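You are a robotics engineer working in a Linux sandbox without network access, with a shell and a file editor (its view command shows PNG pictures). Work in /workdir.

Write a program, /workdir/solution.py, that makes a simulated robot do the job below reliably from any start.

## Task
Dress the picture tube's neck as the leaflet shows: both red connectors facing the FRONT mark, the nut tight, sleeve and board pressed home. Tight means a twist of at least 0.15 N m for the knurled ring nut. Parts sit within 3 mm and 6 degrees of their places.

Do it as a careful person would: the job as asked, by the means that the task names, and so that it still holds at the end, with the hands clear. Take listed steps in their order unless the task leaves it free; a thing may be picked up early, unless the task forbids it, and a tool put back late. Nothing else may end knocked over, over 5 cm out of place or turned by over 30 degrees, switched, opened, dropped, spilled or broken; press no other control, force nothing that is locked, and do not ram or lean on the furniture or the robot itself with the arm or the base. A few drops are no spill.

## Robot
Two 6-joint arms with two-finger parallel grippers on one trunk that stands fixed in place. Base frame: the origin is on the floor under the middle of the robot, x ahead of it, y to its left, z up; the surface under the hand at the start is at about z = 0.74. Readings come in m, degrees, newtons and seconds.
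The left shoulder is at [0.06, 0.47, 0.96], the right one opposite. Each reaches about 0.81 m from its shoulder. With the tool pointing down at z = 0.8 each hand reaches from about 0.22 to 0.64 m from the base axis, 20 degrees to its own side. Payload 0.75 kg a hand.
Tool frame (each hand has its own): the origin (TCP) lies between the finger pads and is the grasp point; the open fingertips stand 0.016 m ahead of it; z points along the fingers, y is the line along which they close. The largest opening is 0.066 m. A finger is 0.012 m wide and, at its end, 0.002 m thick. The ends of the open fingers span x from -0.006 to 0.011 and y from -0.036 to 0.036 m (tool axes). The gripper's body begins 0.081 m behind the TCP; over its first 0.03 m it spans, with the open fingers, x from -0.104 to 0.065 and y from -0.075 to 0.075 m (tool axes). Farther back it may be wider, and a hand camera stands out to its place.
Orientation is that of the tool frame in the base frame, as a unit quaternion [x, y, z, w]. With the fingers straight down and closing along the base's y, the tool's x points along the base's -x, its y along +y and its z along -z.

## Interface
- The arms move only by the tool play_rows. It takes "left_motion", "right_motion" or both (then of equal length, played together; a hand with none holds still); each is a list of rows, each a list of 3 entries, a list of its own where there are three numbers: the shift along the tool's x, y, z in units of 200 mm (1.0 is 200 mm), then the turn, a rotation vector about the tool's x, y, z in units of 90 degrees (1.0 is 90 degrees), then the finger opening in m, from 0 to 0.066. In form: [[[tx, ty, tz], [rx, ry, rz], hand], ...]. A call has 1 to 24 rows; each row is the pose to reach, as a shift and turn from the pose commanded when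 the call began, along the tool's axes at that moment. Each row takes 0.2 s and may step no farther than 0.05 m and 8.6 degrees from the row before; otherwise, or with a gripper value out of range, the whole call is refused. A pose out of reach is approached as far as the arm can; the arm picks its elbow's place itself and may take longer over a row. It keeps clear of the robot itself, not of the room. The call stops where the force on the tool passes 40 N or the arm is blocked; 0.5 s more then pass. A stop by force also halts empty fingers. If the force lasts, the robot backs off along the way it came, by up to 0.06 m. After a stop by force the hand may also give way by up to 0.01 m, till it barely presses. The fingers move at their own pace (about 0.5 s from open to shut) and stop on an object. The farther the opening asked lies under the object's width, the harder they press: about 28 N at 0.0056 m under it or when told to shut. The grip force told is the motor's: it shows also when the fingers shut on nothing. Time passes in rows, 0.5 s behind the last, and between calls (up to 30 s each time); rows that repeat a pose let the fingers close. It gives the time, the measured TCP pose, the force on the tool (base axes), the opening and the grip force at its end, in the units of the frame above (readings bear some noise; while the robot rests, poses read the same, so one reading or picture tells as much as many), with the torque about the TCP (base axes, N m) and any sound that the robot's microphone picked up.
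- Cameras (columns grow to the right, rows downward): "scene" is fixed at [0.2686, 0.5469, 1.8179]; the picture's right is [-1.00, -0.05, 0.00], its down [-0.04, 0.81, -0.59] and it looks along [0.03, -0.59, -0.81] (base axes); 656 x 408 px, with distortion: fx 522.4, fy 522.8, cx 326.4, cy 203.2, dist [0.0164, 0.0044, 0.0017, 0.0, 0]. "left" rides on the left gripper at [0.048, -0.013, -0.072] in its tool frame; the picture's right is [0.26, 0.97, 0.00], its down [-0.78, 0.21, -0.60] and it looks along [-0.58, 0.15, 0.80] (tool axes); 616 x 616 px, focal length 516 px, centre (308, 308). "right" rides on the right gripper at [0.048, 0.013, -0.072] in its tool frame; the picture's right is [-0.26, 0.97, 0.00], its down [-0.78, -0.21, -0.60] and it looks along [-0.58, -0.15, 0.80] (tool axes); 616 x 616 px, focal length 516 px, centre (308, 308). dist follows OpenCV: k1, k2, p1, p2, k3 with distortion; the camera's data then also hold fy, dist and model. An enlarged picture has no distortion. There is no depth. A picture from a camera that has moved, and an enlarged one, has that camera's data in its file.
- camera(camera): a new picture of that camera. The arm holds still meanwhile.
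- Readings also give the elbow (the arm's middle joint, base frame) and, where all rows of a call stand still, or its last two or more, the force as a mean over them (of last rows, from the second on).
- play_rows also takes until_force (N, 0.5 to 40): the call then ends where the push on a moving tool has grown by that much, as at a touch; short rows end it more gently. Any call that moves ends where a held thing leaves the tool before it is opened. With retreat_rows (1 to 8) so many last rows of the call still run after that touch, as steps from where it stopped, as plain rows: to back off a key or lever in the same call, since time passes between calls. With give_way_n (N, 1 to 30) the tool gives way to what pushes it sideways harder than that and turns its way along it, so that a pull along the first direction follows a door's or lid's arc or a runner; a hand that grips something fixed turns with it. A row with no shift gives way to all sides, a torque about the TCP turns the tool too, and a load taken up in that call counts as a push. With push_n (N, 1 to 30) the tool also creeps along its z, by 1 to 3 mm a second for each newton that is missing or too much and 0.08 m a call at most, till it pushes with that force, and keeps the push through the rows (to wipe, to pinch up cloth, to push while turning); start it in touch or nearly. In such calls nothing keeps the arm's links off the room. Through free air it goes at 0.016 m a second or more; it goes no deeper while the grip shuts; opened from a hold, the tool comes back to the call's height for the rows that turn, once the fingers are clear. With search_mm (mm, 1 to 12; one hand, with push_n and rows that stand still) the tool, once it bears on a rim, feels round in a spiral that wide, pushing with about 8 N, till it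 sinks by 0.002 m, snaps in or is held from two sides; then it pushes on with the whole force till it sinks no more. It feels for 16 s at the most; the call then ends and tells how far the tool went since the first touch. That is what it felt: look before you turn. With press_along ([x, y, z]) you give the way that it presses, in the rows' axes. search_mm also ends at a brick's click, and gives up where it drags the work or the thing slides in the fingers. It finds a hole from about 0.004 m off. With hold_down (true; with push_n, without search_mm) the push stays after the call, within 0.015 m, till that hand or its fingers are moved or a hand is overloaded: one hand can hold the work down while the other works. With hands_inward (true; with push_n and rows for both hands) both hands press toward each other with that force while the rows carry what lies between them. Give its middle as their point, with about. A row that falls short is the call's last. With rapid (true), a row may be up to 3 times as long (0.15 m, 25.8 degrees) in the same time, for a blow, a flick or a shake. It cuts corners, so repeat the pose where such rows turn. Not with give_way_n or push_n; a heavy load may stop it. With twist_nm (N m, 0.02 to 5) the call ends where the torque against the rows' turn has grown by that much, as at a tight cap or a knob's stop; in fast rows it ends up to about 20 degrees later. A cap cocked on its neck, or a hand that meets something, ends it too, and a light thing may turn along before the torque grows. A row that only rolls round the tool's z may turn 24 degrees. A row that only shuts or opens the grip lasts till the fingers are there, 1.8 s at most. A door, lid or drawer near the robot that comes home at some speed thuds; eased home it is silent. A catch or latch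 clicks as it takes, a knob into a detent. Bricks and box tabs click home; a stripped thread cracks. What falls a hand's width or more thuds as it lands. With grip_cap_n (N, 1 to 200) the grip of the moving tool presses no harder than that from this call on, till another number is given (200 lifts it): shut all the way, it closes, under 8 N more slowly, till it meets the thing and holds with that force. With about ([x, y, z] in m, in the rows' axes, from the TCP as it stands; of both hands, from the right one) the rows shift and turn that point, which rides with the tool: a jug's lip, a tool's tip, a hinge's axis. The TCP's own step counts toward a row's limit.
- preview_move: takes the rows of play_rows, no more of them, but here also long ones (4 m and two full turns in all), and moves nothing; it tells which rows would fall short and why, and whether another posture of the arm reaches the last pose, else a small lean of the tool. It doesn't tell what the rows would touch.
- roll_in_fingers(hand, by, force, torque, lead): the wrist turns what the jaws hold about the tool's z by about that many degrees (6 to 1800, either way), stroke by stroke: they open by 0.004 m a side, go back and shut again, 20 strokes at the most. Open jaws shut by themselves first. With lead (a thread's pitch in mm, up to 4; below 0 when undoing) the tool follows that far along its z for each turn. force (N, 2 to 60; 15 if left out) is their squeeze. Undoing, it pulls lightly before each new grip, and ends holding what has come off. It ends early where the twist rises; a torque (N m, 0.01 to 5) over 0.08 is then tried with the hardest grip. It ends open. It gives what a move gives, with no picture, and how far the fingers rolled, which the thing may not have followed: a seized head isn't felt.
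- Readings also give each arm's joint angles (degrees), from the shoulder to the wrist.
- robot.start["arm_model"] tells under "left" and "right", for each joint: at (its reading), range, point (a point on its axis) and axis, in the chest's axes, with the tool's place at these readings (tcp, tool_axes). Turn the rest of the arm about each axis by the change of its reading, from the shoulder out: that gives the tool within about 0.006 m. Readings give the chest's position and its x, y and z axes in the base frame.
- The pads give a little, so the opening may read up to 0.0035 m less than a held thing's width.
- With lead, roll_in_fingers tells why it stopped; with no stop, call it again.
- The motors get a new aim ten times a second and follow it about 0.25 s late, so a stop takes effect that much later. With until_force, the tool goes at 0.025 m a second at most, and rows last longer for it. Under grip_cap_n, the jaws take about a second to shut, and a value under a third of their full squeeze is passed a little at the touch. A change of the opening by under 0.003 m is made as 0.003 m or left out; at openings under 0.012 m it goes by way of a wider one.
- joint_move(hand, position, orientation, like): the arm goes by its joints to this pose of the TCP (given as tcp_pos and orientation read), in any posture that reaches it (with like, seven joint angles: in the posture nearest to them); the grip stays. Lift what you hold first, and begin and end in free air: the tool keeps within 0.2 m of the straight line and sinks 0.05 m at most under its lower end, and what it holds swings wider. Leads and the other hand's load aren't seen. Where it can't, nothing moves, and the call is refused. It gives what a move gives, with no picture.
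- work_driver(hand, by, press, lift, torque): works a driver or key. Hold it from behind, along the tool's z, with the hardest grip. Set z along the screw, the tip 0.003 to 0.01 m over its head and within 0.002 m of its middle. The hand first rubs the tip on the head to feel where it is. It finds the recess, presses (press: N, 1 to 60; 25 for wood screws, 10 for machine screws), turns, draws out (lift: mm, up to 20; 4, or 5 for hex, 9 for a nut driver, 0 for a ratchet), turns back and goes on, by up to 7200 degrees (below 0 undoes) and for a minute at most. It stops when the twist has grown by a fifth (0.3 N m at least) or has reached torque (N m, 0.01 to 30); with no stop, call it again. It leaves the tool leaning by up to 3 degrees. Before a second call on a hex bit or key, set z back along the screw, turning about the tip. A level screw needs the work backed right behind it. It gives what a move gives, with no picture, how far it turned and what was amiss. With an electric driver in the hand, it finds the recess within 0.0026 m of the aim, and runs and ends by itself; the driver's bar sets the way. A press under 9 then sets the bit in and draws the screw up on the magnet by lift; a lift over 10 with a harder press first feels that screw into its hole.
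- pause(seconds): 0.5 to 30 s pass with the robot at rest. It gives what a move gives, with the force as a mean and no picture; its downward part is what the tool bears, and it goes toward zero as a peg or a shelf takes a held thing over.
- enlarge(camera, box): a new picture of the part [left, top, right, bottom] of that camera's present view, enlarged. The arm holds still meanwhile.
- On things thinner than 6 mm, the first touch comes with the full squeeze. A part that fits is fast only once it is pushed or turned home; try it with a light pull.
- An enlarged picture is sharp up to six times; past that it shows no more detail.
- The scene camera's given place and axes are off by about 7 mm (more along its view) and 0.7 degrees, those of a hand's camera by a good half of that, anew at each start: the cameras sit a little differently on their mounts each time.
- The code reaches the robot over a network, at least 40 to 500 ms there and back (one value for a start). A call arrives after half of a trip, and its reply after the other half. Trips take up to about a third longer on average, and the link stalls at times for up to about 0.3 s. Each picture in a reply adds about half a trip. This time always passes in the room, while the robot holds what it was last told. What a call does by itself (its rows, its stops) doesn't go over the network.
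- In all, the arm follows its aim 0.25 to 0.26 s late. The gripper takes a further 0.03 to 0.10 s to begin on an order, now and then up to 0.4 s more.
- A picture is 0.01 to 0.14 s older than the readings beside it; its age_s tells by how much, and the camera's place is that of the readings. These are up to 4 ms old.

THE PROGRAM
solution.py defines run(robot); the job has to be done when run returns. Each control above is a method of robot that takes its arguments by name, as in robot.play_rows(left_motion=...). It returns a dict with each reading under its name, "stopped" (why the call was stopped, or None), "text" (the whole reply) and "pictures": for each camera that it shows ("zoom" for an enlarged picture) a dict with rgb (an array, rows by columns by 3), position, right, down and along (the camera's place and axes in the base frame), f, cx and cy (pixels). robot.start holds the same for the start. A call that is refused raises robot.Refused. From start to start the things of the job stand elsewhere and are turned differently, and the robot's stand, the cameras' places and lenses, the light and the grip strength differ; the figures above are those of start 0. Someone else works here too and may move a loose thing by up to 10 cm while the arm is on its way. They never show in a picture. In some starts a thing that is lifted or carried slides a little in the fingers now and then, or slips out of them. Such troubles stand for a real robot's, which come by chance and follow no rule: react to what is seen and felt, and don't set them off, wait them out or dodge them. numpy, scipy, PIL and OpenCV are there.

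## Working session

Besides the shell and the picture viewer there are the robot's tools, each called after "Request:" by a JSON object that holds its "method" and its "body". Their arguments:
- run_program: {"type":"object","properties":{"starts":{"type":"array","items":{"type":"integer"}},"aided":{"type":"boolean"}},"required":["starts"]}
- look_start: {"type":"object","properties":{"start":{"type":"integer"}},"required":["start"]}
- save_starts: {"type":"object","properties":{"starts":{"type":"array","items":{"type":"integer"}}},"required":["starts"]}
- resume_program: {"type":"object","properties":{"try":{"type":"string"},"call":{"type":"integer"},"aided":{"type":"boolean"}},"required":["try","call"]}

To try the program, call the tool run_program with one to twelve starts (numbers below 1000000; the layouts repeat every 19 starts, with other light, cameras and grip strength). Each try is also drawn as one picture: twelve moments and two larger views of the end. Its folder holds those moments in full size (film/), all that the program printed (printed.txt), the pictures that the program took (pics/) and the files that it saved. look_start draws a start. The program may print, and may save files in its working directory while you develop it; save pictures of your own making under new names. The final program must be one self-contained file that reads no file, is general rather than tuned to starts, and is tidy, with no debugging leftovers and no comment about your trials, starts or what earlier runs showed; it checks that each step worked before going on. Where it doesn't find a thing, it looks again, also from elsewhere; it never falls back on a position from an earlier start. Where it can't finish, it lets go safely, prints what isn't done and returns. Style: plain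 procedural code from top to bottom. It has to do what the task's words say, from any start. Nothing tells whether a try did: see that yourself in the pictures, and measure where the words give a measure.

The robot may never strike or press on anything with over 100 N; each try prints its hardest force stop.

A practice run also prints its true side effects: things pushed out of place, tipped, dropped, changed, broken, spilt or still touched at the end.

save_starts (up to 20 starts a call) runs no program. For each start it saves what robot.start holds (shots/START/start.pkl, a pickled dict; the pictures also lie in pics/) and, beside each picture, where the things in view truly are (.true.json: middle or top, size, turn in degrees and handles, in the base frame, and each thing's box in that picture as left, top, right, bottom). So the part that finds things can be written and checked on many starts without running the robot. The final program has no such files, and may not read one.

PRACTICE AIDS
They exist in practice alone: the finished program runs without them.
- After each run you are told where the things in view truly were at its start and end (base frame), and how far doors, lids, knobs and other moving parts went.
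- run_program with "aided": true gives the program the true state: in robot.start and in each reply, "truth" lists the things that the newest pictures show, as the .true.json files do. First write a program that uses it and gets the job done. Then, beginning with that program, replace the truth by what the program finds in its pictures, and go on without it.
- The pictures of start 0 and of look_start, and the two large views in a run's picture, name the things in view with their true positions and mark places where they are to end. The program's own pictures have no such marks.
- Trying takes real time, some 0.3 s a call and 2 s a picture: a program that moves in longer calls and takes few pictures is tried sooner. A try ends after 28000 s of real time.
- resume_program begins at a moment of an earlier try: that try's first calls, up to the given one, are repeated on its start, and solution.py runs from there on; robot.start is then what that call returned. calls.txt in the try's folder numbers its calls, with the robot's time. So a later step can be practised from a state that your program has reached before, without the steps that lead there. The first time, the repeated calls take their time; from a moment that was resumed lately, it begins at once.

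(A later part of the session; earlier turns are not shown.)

View /workdir/pics/sc0.png

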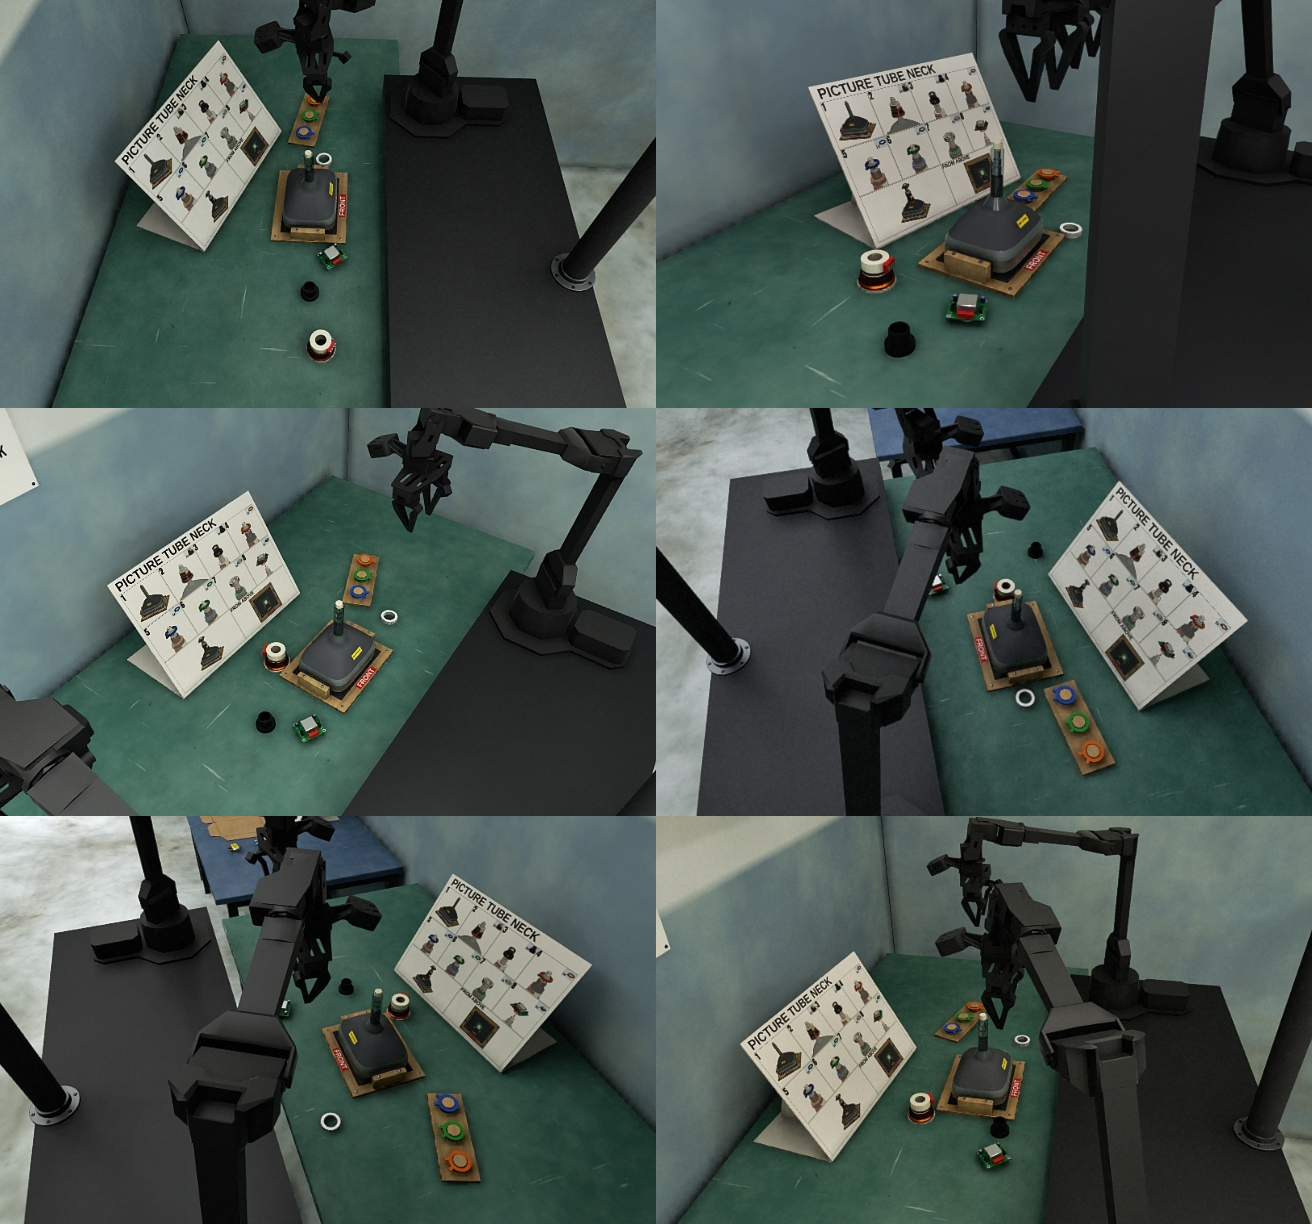

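View /workdir/pics/sc6.png

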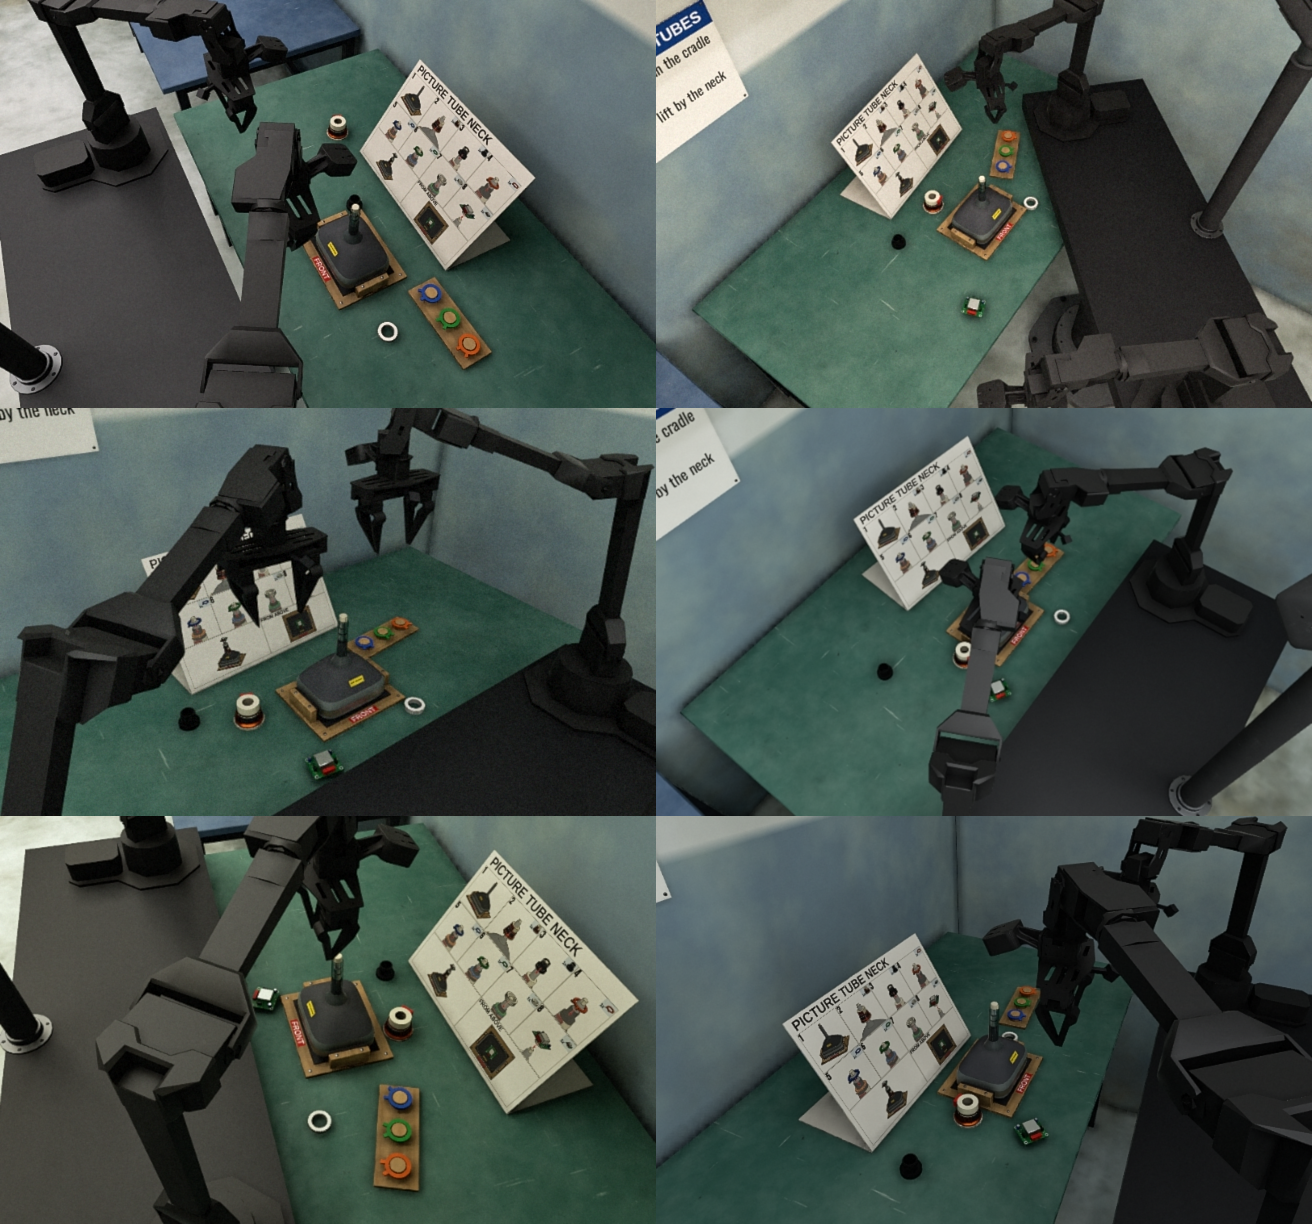

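View /workdir/pics/sc12.png

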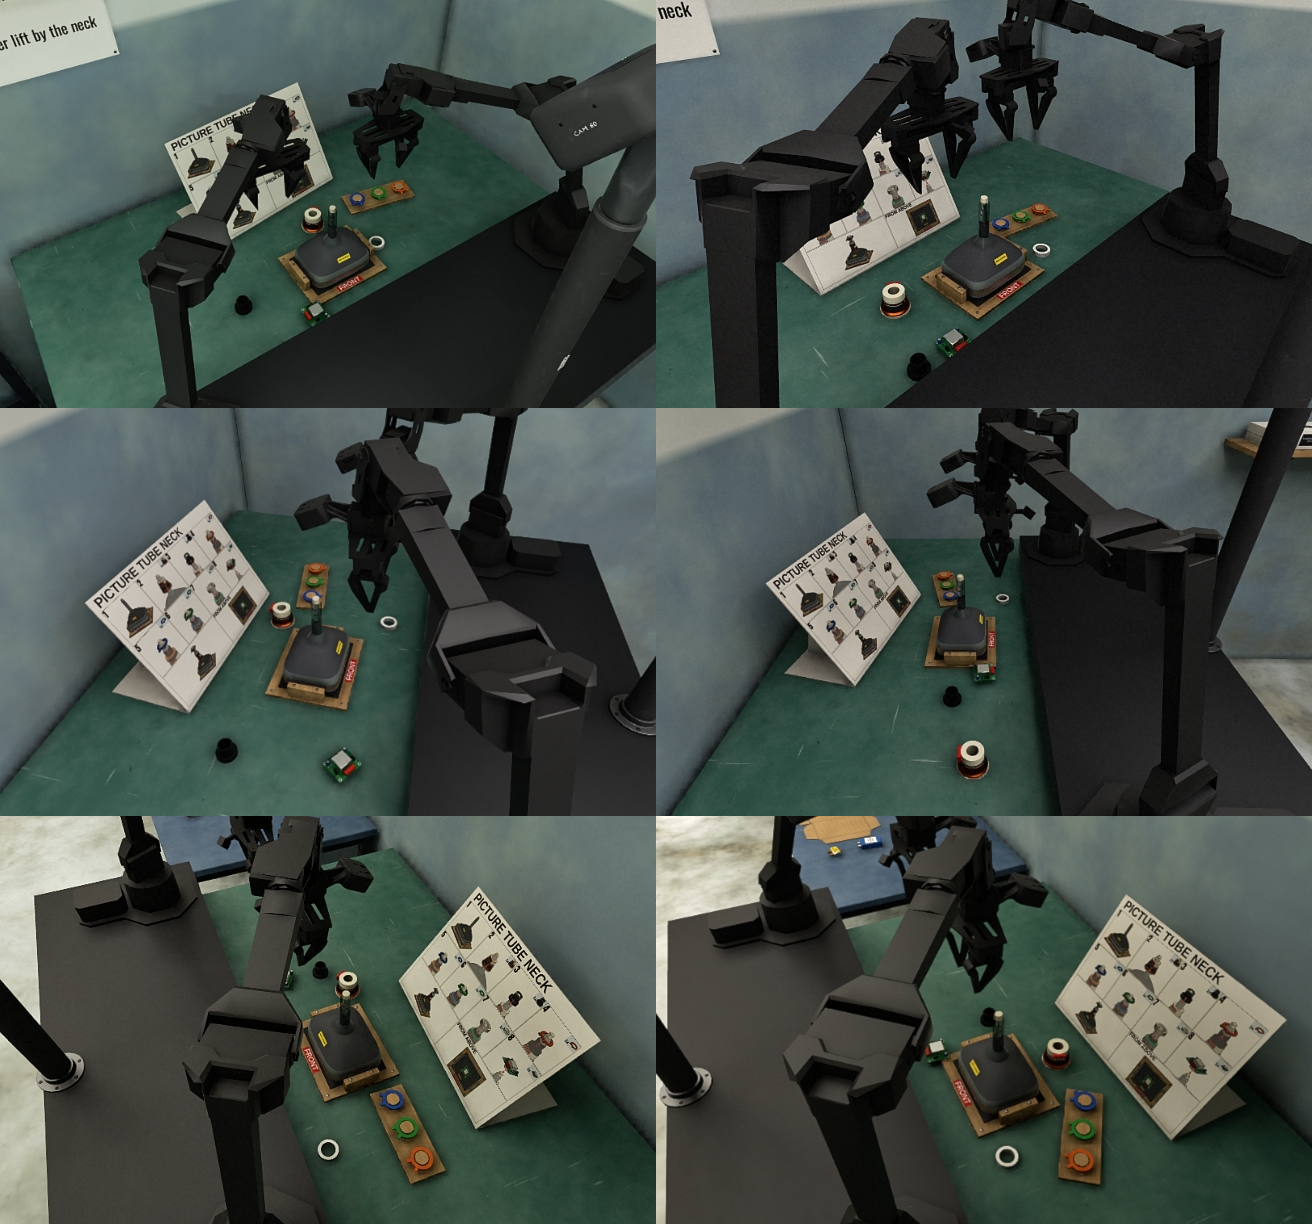

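```bash
cd /workdir && python3 -c "
import json,pickle,numpy as np
names={}
for i in range(19):
    t=json.load(open(f'shots/{i}/pics/000_scene.true.json'))['things']
    for o in t: names.setdefault(o['name'],[]).append((i,o['centre'],o['yaw'],o['size']))
for n,l in names.items():
    print(n)
    for r in l: print('  ',r)
for i in range(19):
    s=pickle.load(open(f'shots/{i}/start.pkl','rb'))
    print(i,s['left_tcp_pos'],s['right_tcp_pos'],s['pictures']['scene']['position'],s['pictures']['scene']['f'],s['pictures']['right']['f'],s['pictures']['right']['rgb'].shape,s['chest position'], s['arm_model']['right']['point'][1])
"
```

```text
deflection yoke
   (0, [0.312, 0.154, 0.763], -116.0, [0.062, 0.062, 0.047])
   (1, [0.529, 0.116, 0.763], -81.0, [0.062, 0.062, 0.047])
   (2, [0.529, -0.083, 0.763], 114.0, [0.062, 0.062, 0.047])
   (3, [0.427, 0.082, 0.763], -113.0, [0.062, 0.062, 0.047])
   (4, [0.581, 0.093, 0.763], 124.0, [0.062, 0.062, 0.047])
   (5, [0.478, -0.036, 0.763], -50.0, [0.062, 0.062, 0.047])
   (6, [0.624, 0.373, 0.763], 158.0, [0.062, 0.062, 0.047])
   (7, [0.525, -0.271, 0.763], -120.0, [0.062, 0.062, 0.047])
   (8, [0.458, 0.033, 0.763], 67.0, [0.062, 0.062, 0.047])
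   (9, [0.408, -0.02, 0.763], -96.0, [0.062, 0.062, 0.047])
   (10, [0.482, -0.102, 0.763], 124.0, [0.062, 0.062, 0.047])
   (11, [0.505, 0.081, 0.763], 83.0, [0.062, 0.062, 0.047])
   (12, [0.501, -0.043, 0.763], 48.0, [0.062, 0.062, 0.047])
   (13, [0.415, 0.09, 0.763], 56.0, [0.062, 0.062, 0.047])
   (14, [0.536, -0.193, 0.763], 84.0, [0.062, 0.062, 0.047])
   (15, [0.317, 0.271, 0.763], 91.0, [0.062, 0.062, 0.047])
   (16, [0.44, 0.05, 0.763], -158.0, [0.062, 0.062, 0.047])
   (17, [0.502, -0.156, 0.763], -23.0, [0.062, 0.062, 0.047])
   (18, [0.336, 0.135, 0.763], 151.0, [0.062, 0.062, 0.047])
purity ring
   (0, [0.368, -0.575, 0.76], -85.0, [0.044, 0.051, 0.004])
   (1, [0.447, -0.392, 0.76], -73.0, [0.044, 0.051, 0.004])
   (2, [0.542, -0.504, 0.76], -51.0, [0.044, 0.051, 0.004])
   (3, [0.489, -0.356, 0.76], -70.0, [0.044, 0.051, 0.004])
   (4, [0.503, -0.33, 0.76], -95.0, [0.044, 0.051, 0.004])
   (5, [0.442, -0.496, 0.76], -92.0, [0.044, 0.051, 0.004])
   (6, [0.569, -0.315, 0.76], -73.0, [0.044, 0.051, 0.004])
   (7, [0.243, -0.494, 0.76], -94.0, [0.044, 0.051, 0.004])
   (8, [0.521, -0.446, 0.76], -69.0, [0.044, 0.051, 0.004])
   (9, [0.419, -0.448, 0.76], -77.0, [0.044, 0.051, 0.004])
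   (10, [0.368, -0.388, 0.76], -98.0, [0.044, 0.051, 0.004])
   (11, [0.551, -0.427, 0.76], -69.0, [0.044, 0.051, 0.004])
   (12, [0.475, -0.324, 0.76], -87.0, [0.044, 0.051, 0.004])
   (13, [0.429, -0.404, 0.76], -86.0, [0.044, 0.051, 0.004])
   (14, [0.502, -0.419, 0.76], -66.0, [0.044, 0.051, 0.004])
   (15, [0.438, -0.444, 0.76], -61.0, [0.044, 0.051, 0.004])
   (16, [0.391, -0.406, 0.76], -78.0, [0.044, 0.051, 0.004])
   (17, [0.414, -0.393, 0.76], -110.0, [0.044, 0.051, 0.004])
   (18, [0.46, -0.357, 0.76], -73.0, [0.044, 0.051, 0.004])
four-pole ring
   (0, [0.39, -0.443, 0.76], -120.0, [0.044, 0.051, 0.004])
   (1, [0.443, -0.258, 0.76], -108.0, [0.044, 0.051, 0.004])
   (2, [0.487, -0.381, 0.76], -86.0, [0.044, 0.051, 0.004])
   (3, [0.477, -0.223, 0.76], -105.0, [0.044, 0.051, 0.004])
   (4, [0.549, -0.205, 0.76], -130.0, [0.044, 0.051, 0.004])
   (5, [0.481, -0.368, 0.76], -127.0, [0.044, 0.051, 0.004])
   (6, [0.564, -0.181, 0.76], -108.0, [0.044, 0.051, 0.004])
   (7, [0.287, -0.367, 0.76], -129.0, [0.044, 0.051, 0.004])
   (8, [0.508, -0.313, 0.76], -104.0, [0.044, 0.051, 0.004])
   (9, [0.424, -0.314, 0.76], -112.0, [0.044, 0.051, 0.004])
   (10, [0.419, -0.264, 0.76], -133.0, [0.044, 0.051, 0.004])
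   (11, [0.538, -0.294, 0.76], -104.0, [0.044, 0.051, 0.004])
   (12, [0.502, -0.193, 0.76], -122.0, [0.044, 0.051, 0.004])
   (13, [0.454, -0.272, 0.76], -121.0, [0.044, 0.051, 0.004])
   (14, [0.481, -0.287, 0.76], -101.0, [0.044, 0.051, 0.004])
   (15, [0.405, -0.314, 0.76], -96.0, [0.044, 0.051, 0.004])
   (16, [0.397, -0.272, 0.76], -113.0, [0.044, 0.051, 0.004])
   (17, [0.491, -0.283, 0.76], -145.0, [0.044, 0.051, 0.004])
   (18, [0.455, -0.223, 0.76], -108.0, [0.044, 0.051, 0.004])
six-pole ring
   (0, [0.379, -0.509, 0.76], -95.0, [0.044, 0.051, 0.004])
   (1, [0.445, -0.326, 0.76], -83.0, [0.044, 0.051, 0.004])
   (2, [0.514, -0.443, 0.76], -61.0, [0.044, 0.051, 0.004])
   (3, [0.483, -0.29, 0.76], -80.0, [0.044, 0.051, 0.004])
   (4, [0.526, -0.268, 0.76], -105.0, [0.044, 0.051, 0.004])
   (5, [0.462, -0.433, 0.76], -102.0, [0.044, 0.051, 0.004])
   (6, [0.566, -0.248, 0.76], -83.0, [0.044, 0.051, 0.004])
   (7, [0.265, -0.431, 0.76], -104.0, [0.044, 0.051, 0.004])
   (8, [0.515, -0.38, 0.76], -79.0, [0.044, 0.051, 0.004])
   (9, [0.421, -0.381, 0.76], -87.0, [0.044, 0.051, 0.004])
   (10, [0.393, -0.326, 0.76], -108.0, [0.044, 0.051, 0.004])
   (11, [0.544, -0.361, 0.76], -79.0, [0.044, 0.051, 0.004])
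   (12, [0.489, -0.259, 0.76], -97.0, [0.044, 0.051, 0.004])
   (13, [0.442, -0.338, 0.76], -96.0, [0.044, 0.051, 0.004])
   (14, [0.492, -0.354, 0.76], -76.0, [0.044, 0.051, 0.004])
   (15, [0.421, -0.379, 0.76], -71.0, [0.044, 0.051, 0.004])
   (16, [0.394, -0.34, 0.76], -88.0, [0.044, 0.051, 0.004])
   (17, [0.452, -0.338, 0.76], -120.0, [0.044, 0.051, 0.004])
   (18, [0.457, -0.291, 0.76], -83.0, [0.044, 0.051, 0.004])
magnet sleeve
   (0, [0.344, 0.028, 0.756], -104.0, [0.042, 0.042, 0.032])
   (1, [0.405, 0.221, 0.756], -120.0, [0.042, 0.042, 0.032])
   (2, [0.441, 0.066, 0.756], -76.0, [0.042, 0.042, 0.032])
   (3, [0.548, 0.209, 0.756], -115.0, [0.042, 0.042, 0.032])
   (4, [0.482, 0.218, 0.756], -32.0, [0.042, 0.042, 0.032])
   (5, [0.295, -0.016, 0.756], -78.0, [0.042, 0.042, 0.032])
   (6, [0.539, 0.119, 0.756], -86.0, [0.042, 0.042, 0.032])
   (7, [0.641, -0.153, 0.756], -154.0, [0.042, 0.042, 0.032])
   (8, [0.516, 0.136, 0.756], -59.0, [0.042, 0.042, 0.032])
   (9, [0.548, 0.138, 0.756], 15.0, [0.042, 0.042, 0.032])
   (10, [0.511, 0.055, 0.756], -116.0, [0.042, 0.042, 0.032])
   (11, [0.545, 0.246, 0.756], -61.0, [0.042, 0.042, 0.032])
   (12, [0.364, 0.238, 0.756], -32.0, [0.042, 0.042, 0.032])
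   (13, [0.256, 0.155, 0.756], -112.0, [0.042, 0.042, 0.032])
   (14, [0.523, 0.198, 0.756], 30.0, [0.042, 0.042, 0.032])
   (15, [0.37, 0.103, 0.756], 8.0, [0.042, 0.042, 0.032])
   (16, [0.399, 0.132, 0.756], -97.0, [0.042, 0.042, 0.032])
   (17, [0.416, 0.013, 0.756], -111.0, [0.042, 0.042, 0.032])
   (18, [0.513, 0.193, 0.756], -89.0, [0.042, 0.042, 0.032])
knurled ring nut
   (0, [0.333, -0.36, 0.745], 159.0, [0.041, 0.041, 0.011])
   (1, [0.317, -0.191, 0.745], 37.0, [0.041, 0.041, 0.011])
   (2, [0.383, -0.359, 0.745], -124.0, [0.041, 0.041, 0.011])
   (3, [0.394, -0.205, 0.745], 6.0, [0.041, 0.041, 0.011])
   (4, [0.3, -0.16, 0.745], -156.0, [0.041, 0.041, 0.011])
   (5, [0.288, -0.362, 0.745], -26.0, [0.041, 0.041, 0.011])
   (6, [0.437, -0.211, 0.745], -77.0, [0.041, 0.041, 0.011])
   (7, [0.232, -0.221, 0.745], 100.0, [0.041, 0.041, 0.011])
   (8, [0.289, -0.265, 0.745], -4.0, [0.041, 0.041, 0.011])
   (9, [0.269, -0.279, 0.745], -39.0, [0.041, 0.041, 0.011])
   (10, [0.268, -0.266, 0.745], 175.0, [0.041, 0.041, 0.011])
   (11, [0.523, -0.206, 0.745], 29.0, [0.041, 0.041, 0.011])
   (12, [0.351, -0.147, 0.745], 146.0, [0.041, 0.041, 0.011])
   (13, [0.322, -0.274, 0.745], 107.0, [0.041, 0.041, 0.011])
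   (14, [0.267, -0.242, 0.745], -120.0, [0.041, 0.041, 0.011])
   (15, [0.244, -0.316, 0.745], 44.0, [0.041, 0.041, 0.011])
   (16, [0.235, -0.318, 0.745], -86.0, [0.041, 0.041, 0.011])
   (17, [0.3, -0.328, 0.745], -165.0, [0.041, 0.041, 0.011])
   (18, [0.356, -0.161, 0.745], -16.0, [0.041, 0.041, 0.011])
neck board
   (0, [0.298, -0.062, 0.754], -143.0, [0.056, 0.05, 0.028])
   (1, [0.359, 0.118, 0.754], -157.0, [0.056, 0.05, 0.028])
   (2, [0.355, 0.025, 0.754], -116.0, [0.056, 0.05, 0.028])
   (3, [0.259, 0.154, 0.754], 12.0, [0.056, 0.05, 0.028])
   (4, [0.291, 0.196, 0.754], -118.0, [0.056, 0.05, 0.028])
   (5, [0.295, 0.068, 0.754], -141.0, [0.056, 0.05, 0.028])
   (6, [0.382, 0.114, 0.754], -132.0, [0.056, 0.05, 0.028])
   (7, [0.46, 0.088, 0.754], 155.0, [0.056, 0.05, 0.028])
   (8, [0.267, -0.015, 0.754], -101.0, [0.056, 0.05, 0.028])
   (9, [0.282, 0.008, 0.754], -121.0, [0.056, 0.05, 0.028])
   (10, [0.234, 0.044, 0.754], -119.0, [0.056, 0.05, 0.028])
   (11, [0.366, 0.073, 0.754], -131.0, [0.056, 0.05, 0.028])
   (12, [0.25, 0.109, 0.754], 179.0, [0.056, 0.05, 0.028])
   (13, [0.252, 0.075, 0.754], -93.0, [0.056, 0.05, 0.028])
   (14, [0.3, 0.175, 0.754], -125.0, [0.056, 0.05, 0.028])
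   (15, [0.298, 0.025, 0.754], -84.0, [0.056, 0.05, 0.028])
   (16, [0.299, 0.143, 0.754], -129.0, [0.056, 0.05, 0.028])
   (17, [0.267, -0.035, 0.754], -96.0, [0.056, 0.05, 0.028])
   (18, [0.356, 0.277, 0.754], -104.0, [0.056, 0.05, 0.028])
leaflet
   (0, [0.619, -0.295, 0.873], -110.0, [0.42, 0.193, 0.265])
   (7, [0.598, -0.464, 0.873], -129.0, [0.42, 0.193, 0.265])
peg board
   (0, [0.382, -0.51, 0.752], -100.0, [0.2, 0.075, 0.024])
   (5, [0.465, -0.433, 0.752], -107.0, [0.2, 0.075, 0.024])
   (7, [0.268, -0.432, 0.752], -109.0, [0.2, 0.075, 0.024])
   (9, [0.425, -0.381, 0.752], -92.0, [0.2, 0.075, 0.024])
   (10, [0.396, -0.327, 0.752], -113.0, [0.2, 0.075, 0.024])
   (16, [0.397, -0.34, 0.752], -93.0, [0.2, 0.075, 0.024])
   (17, [0.455, -0.34, 0.752], -125.0, [0.2, 0.075, 0.024])
   (18, [0.461, -0.29, 0.752], -88.0, [0.2, 0.075, 0.024])
0 [0.3966, 0.4707, 1.0958] [0.3327, -0.2531, 1.1008] [0.2686 0.5469 1.8179] 522.4 516.1 (616, 616, 3) [-0.0, 0.0, 0.9599] [0.06, -0.47, 0.0]
1 [0.2628, 0.1215, 1.1002] [0.28, -0.0687, 1.0993] [0.0319 0.6904 1.2546] 544.5 516.1 (616, 616, 3) [-0.0001, 0.0, 0.96] [0.06, -0.47, 0.0]
2 [0.3969, 0.4697, 1.1308] [0.3112, -0.2798, 1.1362] [-0.0301  0.5209  1.7484] 544.5 516.1 (616, 616, 3) [-0.0, -0.0, 0.9601] [0.06, -0.47, 0.0]
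3 [0.264, 0.1192, 1.0999] [0.2781, -0.0778, 1.0994] [ 0.1967 -0.6139  1.715 ] 474.6 516.1 (616, 616, 3) [0.0001, -0.0002, 0.96] [0.06, -0.47, 0.0]
4 [0.3033, 0.1823, 1.1004] [0.2723, -0.0959, 1.0994] [ 0.1256 -0.6271  1.5934] 452.0 516.1 (616, 616, 3) [0.0, 0.0001, 0.96] [0.06, -0.47, 0.0]
5 [0.2815, 0.0657, 1.0991] [0.4044, -0.3559, 1.101] [0.1662 0.8703 1.5913] 544.5 516.1 (616, 616, 3) [-0.0001, 0.0001, 0.9601] [0.06, -0.47, 0.0]
6 [0.2977, 0.1915, 1.1005] [0.2745, -0.0891, 1.0998] [ 0.1366 -0.4918  1.7409] 477.1 516.1 (616, 616, 3) [0.0, 0.0001, 0.96] [0.06, -0.47, 0.0]
7 [0.3966, 0.4698, 1.096] [0.3472, -0.2847, 1.1008] [0.5362 0.7063 2.0797] 544.5 516.1 (616, 616, 3) [-0.0001, 0.0001, 0.9599] [0.06, -0.47, 0.0]
8 [0.2831, 0.0575, 1.0993] [0.3083, -0.1739, 1.1401] [-0.2372  0.3678  1.4644] 509.3 516.1 (616, 616, 3) [0.0001, -0.0, 0.9601] [0.06, -0.47, 0.0]
9 [0.2831, 0.0552, 1.0991] [0.302, -0.1827, 1.1001] [-0.0385  0.4951  2.0048] 544.5 516.1 (616, 616, 3) [-0.0, 0.0001, 0.9601] [0.06, -0.47, 0.0]
10 [0.2759, 0.085, 1.0997] [0.2893, -0.2029, 1.1373] [ 0.1291 -0.7228  1.6236] 544.5 516.1 (616, 616, 3) [0.0002, 0.0001, 0.96] [0.06, -0.47, 0.0]
11 [0.313, 0.1649, 1.1002] [0.2626, -0.12, 1.1001] [0.2048 0.6749 1.4663] 456.6 516.1 (616, 616, 3) [-0.0, 0.0, 0.9599] [0.06, -0.47, 0.0]
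12 [0.3162, 0.1587, 1.1004] [0.2754, -0.0866, 1.1002] [-0.3866  0.489   1.8217] 544.5 516.1 (616, 616, 3) [0.0, -0.0004, 0.9599] [0.06, -0.47, 0.0]
13 [0.2733, 0.0948, 1.0999] [0.268, -0.1061, 1.1249] [-0.2012  0.4601  1.4053] 460.7 516.1 (616, 616, 3) [-0.0, -0.0, 0.9598] [0.06, -0.47, 0.0]
14 [0.2763, 0.0827, 1.0997] [0.2607, -0.1245, 1.1005] [0.2232 0.6157 1.5124] 441.6 516.1 (616, 616, 3) [-0.0001, -0.0, 0.9601] [0.06, -0.47, 0.0]
15 [0.2692, 0.1049, 1.0995] [0.2701, -0.1025, 1.0998] [0.2736 0.7332 1.4264] 397.1 516.1 (616, 616, 3) [-0.0, 0.0, 0.9598] [0.06, -0.47, 0.0]
16 [0.2618, 0.1226, 1.0998] [0.2716, -0.0991, 1.0998] [ 0.102  -0.6252  1.6297] 456.9 516.1 (616, 616, 3) [0.0001, -0.0, 0.96] [0.06, -0.47, 0.0]
17 [0.2848, 0.0481, 1.0992] [0.2918, -0.1999, 1.1008] [ 0.0784 -0.7366  1.5898] 501.2 516.1 (616, 616, 3) [-0.0001, -0.0, 0.96] [0.06, -0.47, 0.0]
18 [0.2957, 0.1938, 1.1006] [0.2742, -0.0891, 1.0992] [ 0.1256 -0.6208  1.5973] 434.6 516.1 (616, 616, 3) [-0.0001, -0.0, 0.9598] [0.06, -0.47, 0.0]
```

View /workdir/runs/002_start1/pics/000_scene.png

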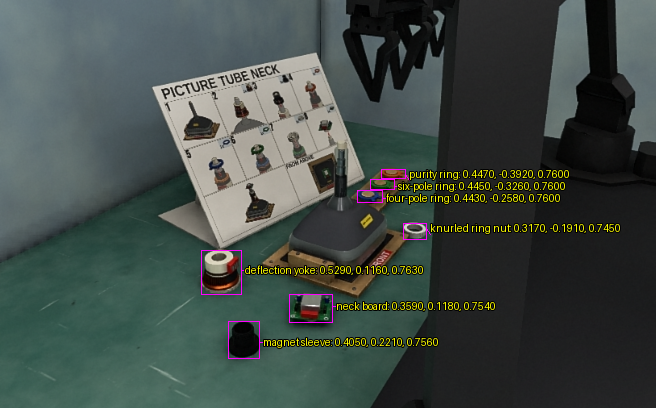

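View /workdir/runs/002_start1/pics/000_right.png

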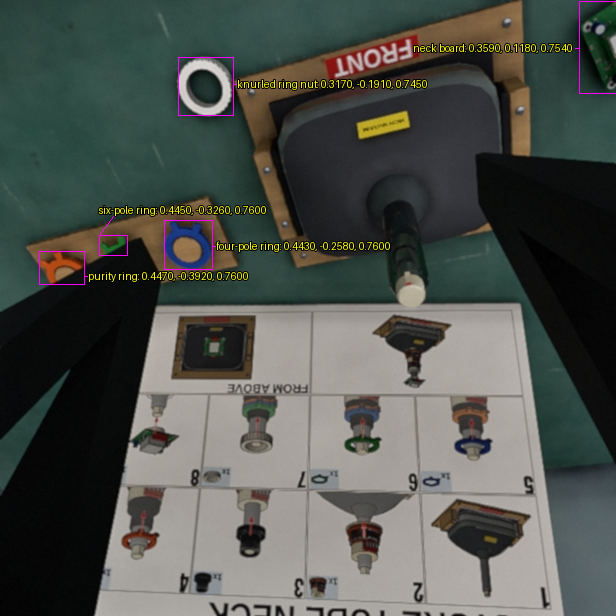

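```bash
cd /workdir && cat > solution.py <<'EOF'
import numpy as np
def run(robot):
    s = robot.start
    print(s.keys())
    print(s.get('truth'))
    for box in ([90,300,310,520],[300,300,520,520],[90,440,290,616],[260,440,440,616],[380,440,560,616],[160,300,270,410],[350,300,460,410],[110,385,210,485]):
        r = robot.enlarge(camera='right', box=box)
        print(r['text'])
        print({k:(v if k!='rgb' else v.shape) for k,v in r['pictures']['zoom'].items()})
    for box in ([190,240,250,300],[280,280,340,330],[215,310,270,365],[310,130,380,220],[345,160,430,245], [150,50,370,250]):
        r = robot.enlarge(camera='scene', box=box)
        print({k:(v if k!='rgb' else v.shape) for k,v in r['pictures']['zoom'].items()})
    print(r)
EOF
```

```text
(no output)
```

Request:
{"method": "run_program", "body": {"starts": [1], "aided": true}}

```text
start 1: the program ran to its end; ended at 2 s after 14 calls; force stops 0; side effects: none; picture: runs/003_start1/film.png
truly, at the start (base frame, m): deflection yoke middle [0.529, 0.116, 0.763], turned -81.0 degrees; purity ring middle [0.447, -0.392, 0.76], turned -73.0 degrees; four-pole ring middle [0.443, -0.258, 0.76], turned -108.0 degrees; six-pole ring middle [0.445, -0.326, 0.76], turned -83.0 degrees; magnet sleeve middle [0.405, 0.221, 0.756], turned -120.0 degrees; knurled ring nut middle [0.317, -0.191, 0.745], turned 37.0 degrees; neck board middle [0.359, 0.118, 0.754], turned -157.0 degrees
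truly, at the end (base frame, m): deflection yoke middle [0.529, 0.116, 0.763], turned -81.0 degrees; purity ring middle [0.447, -0.392, 0.76], turned -73.0 degrees; four-pole ring middle [0.443, -0.258, 0.76], turned -108.0 degrees; six-pole ring middle [0.445, -0.326, 0.76], turned -83.0 degrees; magnet sleeve middle [0.405, 0.221, 0.756], turned -120.0 degrees; knurled ring nut middle [0.317, -0.191, 0.745], turned 37.0 degrees; neck board middle [0.359, 0.118, 0.754], turned -157.0 degrees
age_s': 0.108, 'rgb': (412, 656, 3)}
{'stopped': None, 'text': '2.06 times; it has an f, cx and cy of its own', '2.06 times; it has an f, cx and cy of its own': '', 'truth': [{'name': 'deflection yoke', 'centre': [0.529, 0.116, 0.763], 'size': [0.062, 0.062, 0.047], 'yaw': -81.0, 'tilt': 0, 'foot_top_z': [0.74, 0.787]}, {'name': 'purity ring', 'centre': [0.447, -0.392, 0.76], 'size': [0.044, 0.051, 0.004], 'yaw': -73.0, 'tilt': 0, 'foot_top_z': [0.758, 0.762]}, {'name': 'four-pole ring', 'centre': [0.443, -0.258, 0.76], 'size': [0.044, 0.051, 0.004], 'yaw': -108.0, 'tilt': 0, 'foot_top_z': [0.758, 0.762]}, {'name': 'six-pole ring', 'centre': [0.445, -0.326, 0.76], 'size': [0.044, 0.051, 0.004], 'yaw': -83.0, 'tilt': 0, 'foot_top_z': [0.758, 0.762]}, {'name': 'magnet sleeve', 'centre': [0.405, 0.221, 0.756], 'size': [0.042, 0.042, 0.032], 'yaw': -120.0, 'tilt': 0, 'foot_top_z': [0.74, 0.772]}, {'name': 'knurled ring nut', 'centre': [0.317, -0.191, 0.745], 'size': [0.041, 0.041, 0.011], 'yaw': 37.0, 'tilt': 0, 'foot_top_z': [0.74, 0.751]}, {'name': 'neck board', 'centre': [0.359, 0.118, 0.754], 'size': [0.056, 0.05, 0.028], 'yaw': -157.0, 'tilt': 0, 'foot_top_z': [0.74, 0.768]}], 'pictures': {'zoom': {'position': array([0.0319, 0.6904, 1.2546]), 'right': array([-0.8664, -0.4994,  0.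    ]), 'down': array([-0.2232,  0.3872, -0.8946]), 'along': array([ 0.4467, -0.775 , -0.447 ]), 'f': 1121.6, 'cx': 464.3, 'cy': 315.4, 'age_s': 0.108, 'rgb': array([[[117, 135, 138],
        [104, 122, 125],
        [105, 125, 128],
        ...,
        [ 17,  19,  19],
        [ 18,  19,  18],
        [ 18,  20,  17]],

       [[106, 124, 128],
        [103, 121, 125],
        [104, 122, 125],
        ...,
        [ 19,  20,  20],
        [ 17,  18,  18],
        [ 17,  18,  17]],

       [[105, 123, 127],
        [103, 120, 125],
        [103, 121, 124],
        ...,
        [ 17,  18,  17],
        [ 17,  18,  18],
        [ 18,  19,  18]],

       ...,

       [[ 43,  73,  66],
        [ 43,  74,  65],
        [ 43,  74,  65],
        ...,
        [ 50,  79,  69],
        [ 49,  78,  69],
        [ 50,  79,  69]],

       [[ 43,  75,  66],
        [ 43,  75,  66],
        [ 42,  73,  64],
        ...,
        [ 52,  81,  71],
        [ 51,  80,  70],
        [ 52,  81,  71]],

       [[ 42,  75,  66],
        [ 42,  74,  66],
        [ 42,  74,  65],
        ...,
        [ 51,  80,  70],
        [ 51,  81,  70],
        [ 51,  81,  69]]], shape=(412, 656, 3), dtype=uint8)}}}
```

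```bash
cd /workdir && ls -R runs/003_start1 | head -70; head -c 3000 runs/003_start1/printed.txt; cat runs/003_start1/calls.txt; python3 -c "
from PIL import Image
import glob
fs=sorted(glob.glob('runs/003_start1/pics/*zoom.png'))
print(fs)
ims=[Image.open(f) for f in fs]
for k in range(0,len(ims),4):
    W=Image.new('RGB',(656*2,616*2))
    for j,im in enumerate(ims[k:k+4]): W.paste(im.rotate(180) if k<8 else im,((j%2)*656,(j//2)*616))
    W.save(f'pics/z{k}.png')
"
```

```text
runs/003_start1:
calls.txt
film
film.png
pics
printed.txt
solution.py

runs/003_start1/film:
00_0s.png
01_0s.png
02_0s.png
03_0s.png
04_0s.png
05_0s.png
06_2s.png
07_2s.png
08_2s.png
09_2s.png
10_2s.png
11_2s.png

runs/003_start1/pics:
000_left.json
000_left.png
000_right.json
000_right.png
000_scene.json
000_scene.png
001_zoom.json
001_zoom.png
002_zoom.json
002_zoom.png
003_zoom.json
003_zoom.png
004_zoom.json
004_zoom.png
005_zoom.json
005_zoom.png
006_zoom.json
006_zoom.png
007_zoom.json
007_zoom.png
008_zoom.json
008_zoom.png
009_zoom.json
009_zoom.png
010_zoom.json
010_zoom.png
011_zoom.json
011_zoom.png
012_zoom.json
012_zoom.png
013_zoom.json
013_zoom.png
014_zoom.json
014_zoom.png
dict_keys(['stopped', 'text', 'time', 'left_tcp_pos', 'left_orientation', 'left_ft_force', 'left_torque', 'left_opening', 'left_gripper_force', 'left_joint angles', 'left_elbow', 'right_tcp_pos', 'right_orientation', 'right_ft_force', 'right_torque', 'right_opening', 'right_gripper_force', 'right_joint angles', 'right_elbow', 'chest position', 'chest axes', 'truth', 'pictures', 'arm_model'])
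[{'name': 'deflection yoke', 'centre': [0.529, 0.116, 0.763], 'size': [0.062, 0.062, 0.047], 'yaw': -81.0, 'tilt': 0, 'foot_top_z': [0.74, 0.787]}, {'name': 'purity ring', 'centre': [0.447, -0.392, 0.76], 'size': [0.044, 0.051, 0.004], 'yaw': -73.0, 'tilt': 0, 'foot_top_z': [0.758, 0.762]}, {'name': 'four-pole ring', 'centre': [0.443, -0.258, 0.76], 'size': [0.044, 0.051, 0.004], 'yaw': -108.0, 'tilt': 0, 'foot_top_z': [0.758, 0.762]}, {'name': 'six-pole ring', 'centre': [0.445, -0.326, 0.76], 'size': [0.044, 0.051, 0.004], 'yaw': -83.0, 'tilt': 0, 'foot_top_z': [0.758, 0.762]}, {'name': 'magnet sleeve', 'centre': [0.405, 0.221, 0.756], 'size': [0.042, 0.042, 0.032], 'yaw': -120.0, 'tilt': 0, 'foot_top_z': [0.74, 0.772]}, {'name': 'knurled ring nut', 'centre': [0.317, -0.191, 0.745], 'size': [0.041, 0.041, 0.011], 'yaw': 37.0, 'tilt': 0, 'foot_top_z': [0.74, 0.751]}, {'name': 'neck board', 'centre': [0.359, 0.118, 0.754], 'size': [0.056, 0.05, 0.028], 'yaw': -157.0, 'tilt': 0, 'foot_top_z': [0.74, 0.768]}]
2.80 times; it has an f, cx and cy of its own
{'position': array([ 0.2311, -0.0549,  1.1716]), 'right': array([ 0.2495,  0.9682, -0.0161]), 'down': array([ 0.7809, -0.1913,  0.5946]), 'along': array([ 0.5726, -0.161 , -0.8039]), 'f': 1445.0, 'cx': 610.4, 'cy': 22.4, 'age_s': 0.041, 'rgb': (616, 616, 3)}
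2.80 times; it has an f, cx and cy of its own
{'position': array([ 0.2311, -0.0549,  1.1716]), 'right': array([ 0.2495,  0.9682, -0.0161]), 'down': array([ 0.7809, -0.1913,  0.5946]), 'along': array([ 0.5726, -0.161 , -0.8039]), 'f': 1445.0, 'cx': 22.4, 'cy': 22.4, 'age_s': 0.048, 'rgb': (616, 616, 3)}
3.08 times; it has an f, cx and cy of its own
{'position': array([ 0.2311, -0.0549,  1.1716]), 'right': array([ 0.2495,  0.9682, -0.0161]), 'down': array([ 0.7809, -0.1913,  0.5946]), 'along': array([ 0.5726, -0.161 , -0.8039]), 'f': 1589.5, 'cx': 671.4, 'cy': -332.6, 'age_s': 0.054, 'rgb': (616, 616, 3)}
3.42 times; it has an f, cx and cy of its own
{'position': array([ 0.2311, -0.0549,  1.1716]), 'right': array([ 0.2495,  0.9682, -0.0162]), 'down': array([ 0.7809, -0.1913,  0.5946]), 'along': array([ 0.5726, -0.161 , -0.8039]), 'f': 1766.1, 'cx': 164.3, 'cy': -438.0, 'age_s': 0.027, 'rgb': (616, 616, 3)}
3.42 times; it has an f, cx and cy of its own
{'position': array([ 0.2311, -0.0549,  1.1716]), 'right': array([ 0.2495,  0.9682, -0.0162]), 'down': array([ 0.7809, -0.1913,  0.5946]), 'along': array([ 0.5726, -0.161 , -0.8039]), 'f': 1766.1, 'cx': -246.4, 'cy': -438.0, 'age_s': 0.034, 'rgb': (616, 616, 3)}
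5.60 times; it has an f, cx and cy of its own
{'posi1 0.1 s enlarge
2 0.2 s enlarge
3 0.4 s enlarge
4 0.5 s enlarge
5 0.6 s enlarge
6 0.8 s enlarge
7 0.9 s enlarge
8 1.1 s enlarge
9 1.2 s enlarge
10 1.3 s enlarge
11 1.5 s enlarge
12 1.6 s enlarge
13 1.8 s enlarge
14 1.9 s enlarge
['runs/003_start1/pics/001_zoom.png', 'runs/003_start1/pics/002_zoom.png', 'runs/003_start1/pics/003_zoom.png', 'runs/003_start1/pics/004_zoom.png', 'runs/003_start1/pics/005_zoom.png', 'runs/003_start1/pics/006_zoom.png', 'runs/003_start1/pics/007_zoom.png', 'runs/003_start1/pics/008_zoom.png', 'runs/003_start1/pics/009_zoom.png', 'runs/003_start1/pics/010_zoom.png', 'runs/003_start1/pics/011_zoom.png', 'runs/003_start1/pics/012_zoom.png', 'runs/003_start1/pics/013_zoom.png', 'runs/003_start1/pics/014_zoom.png']
```

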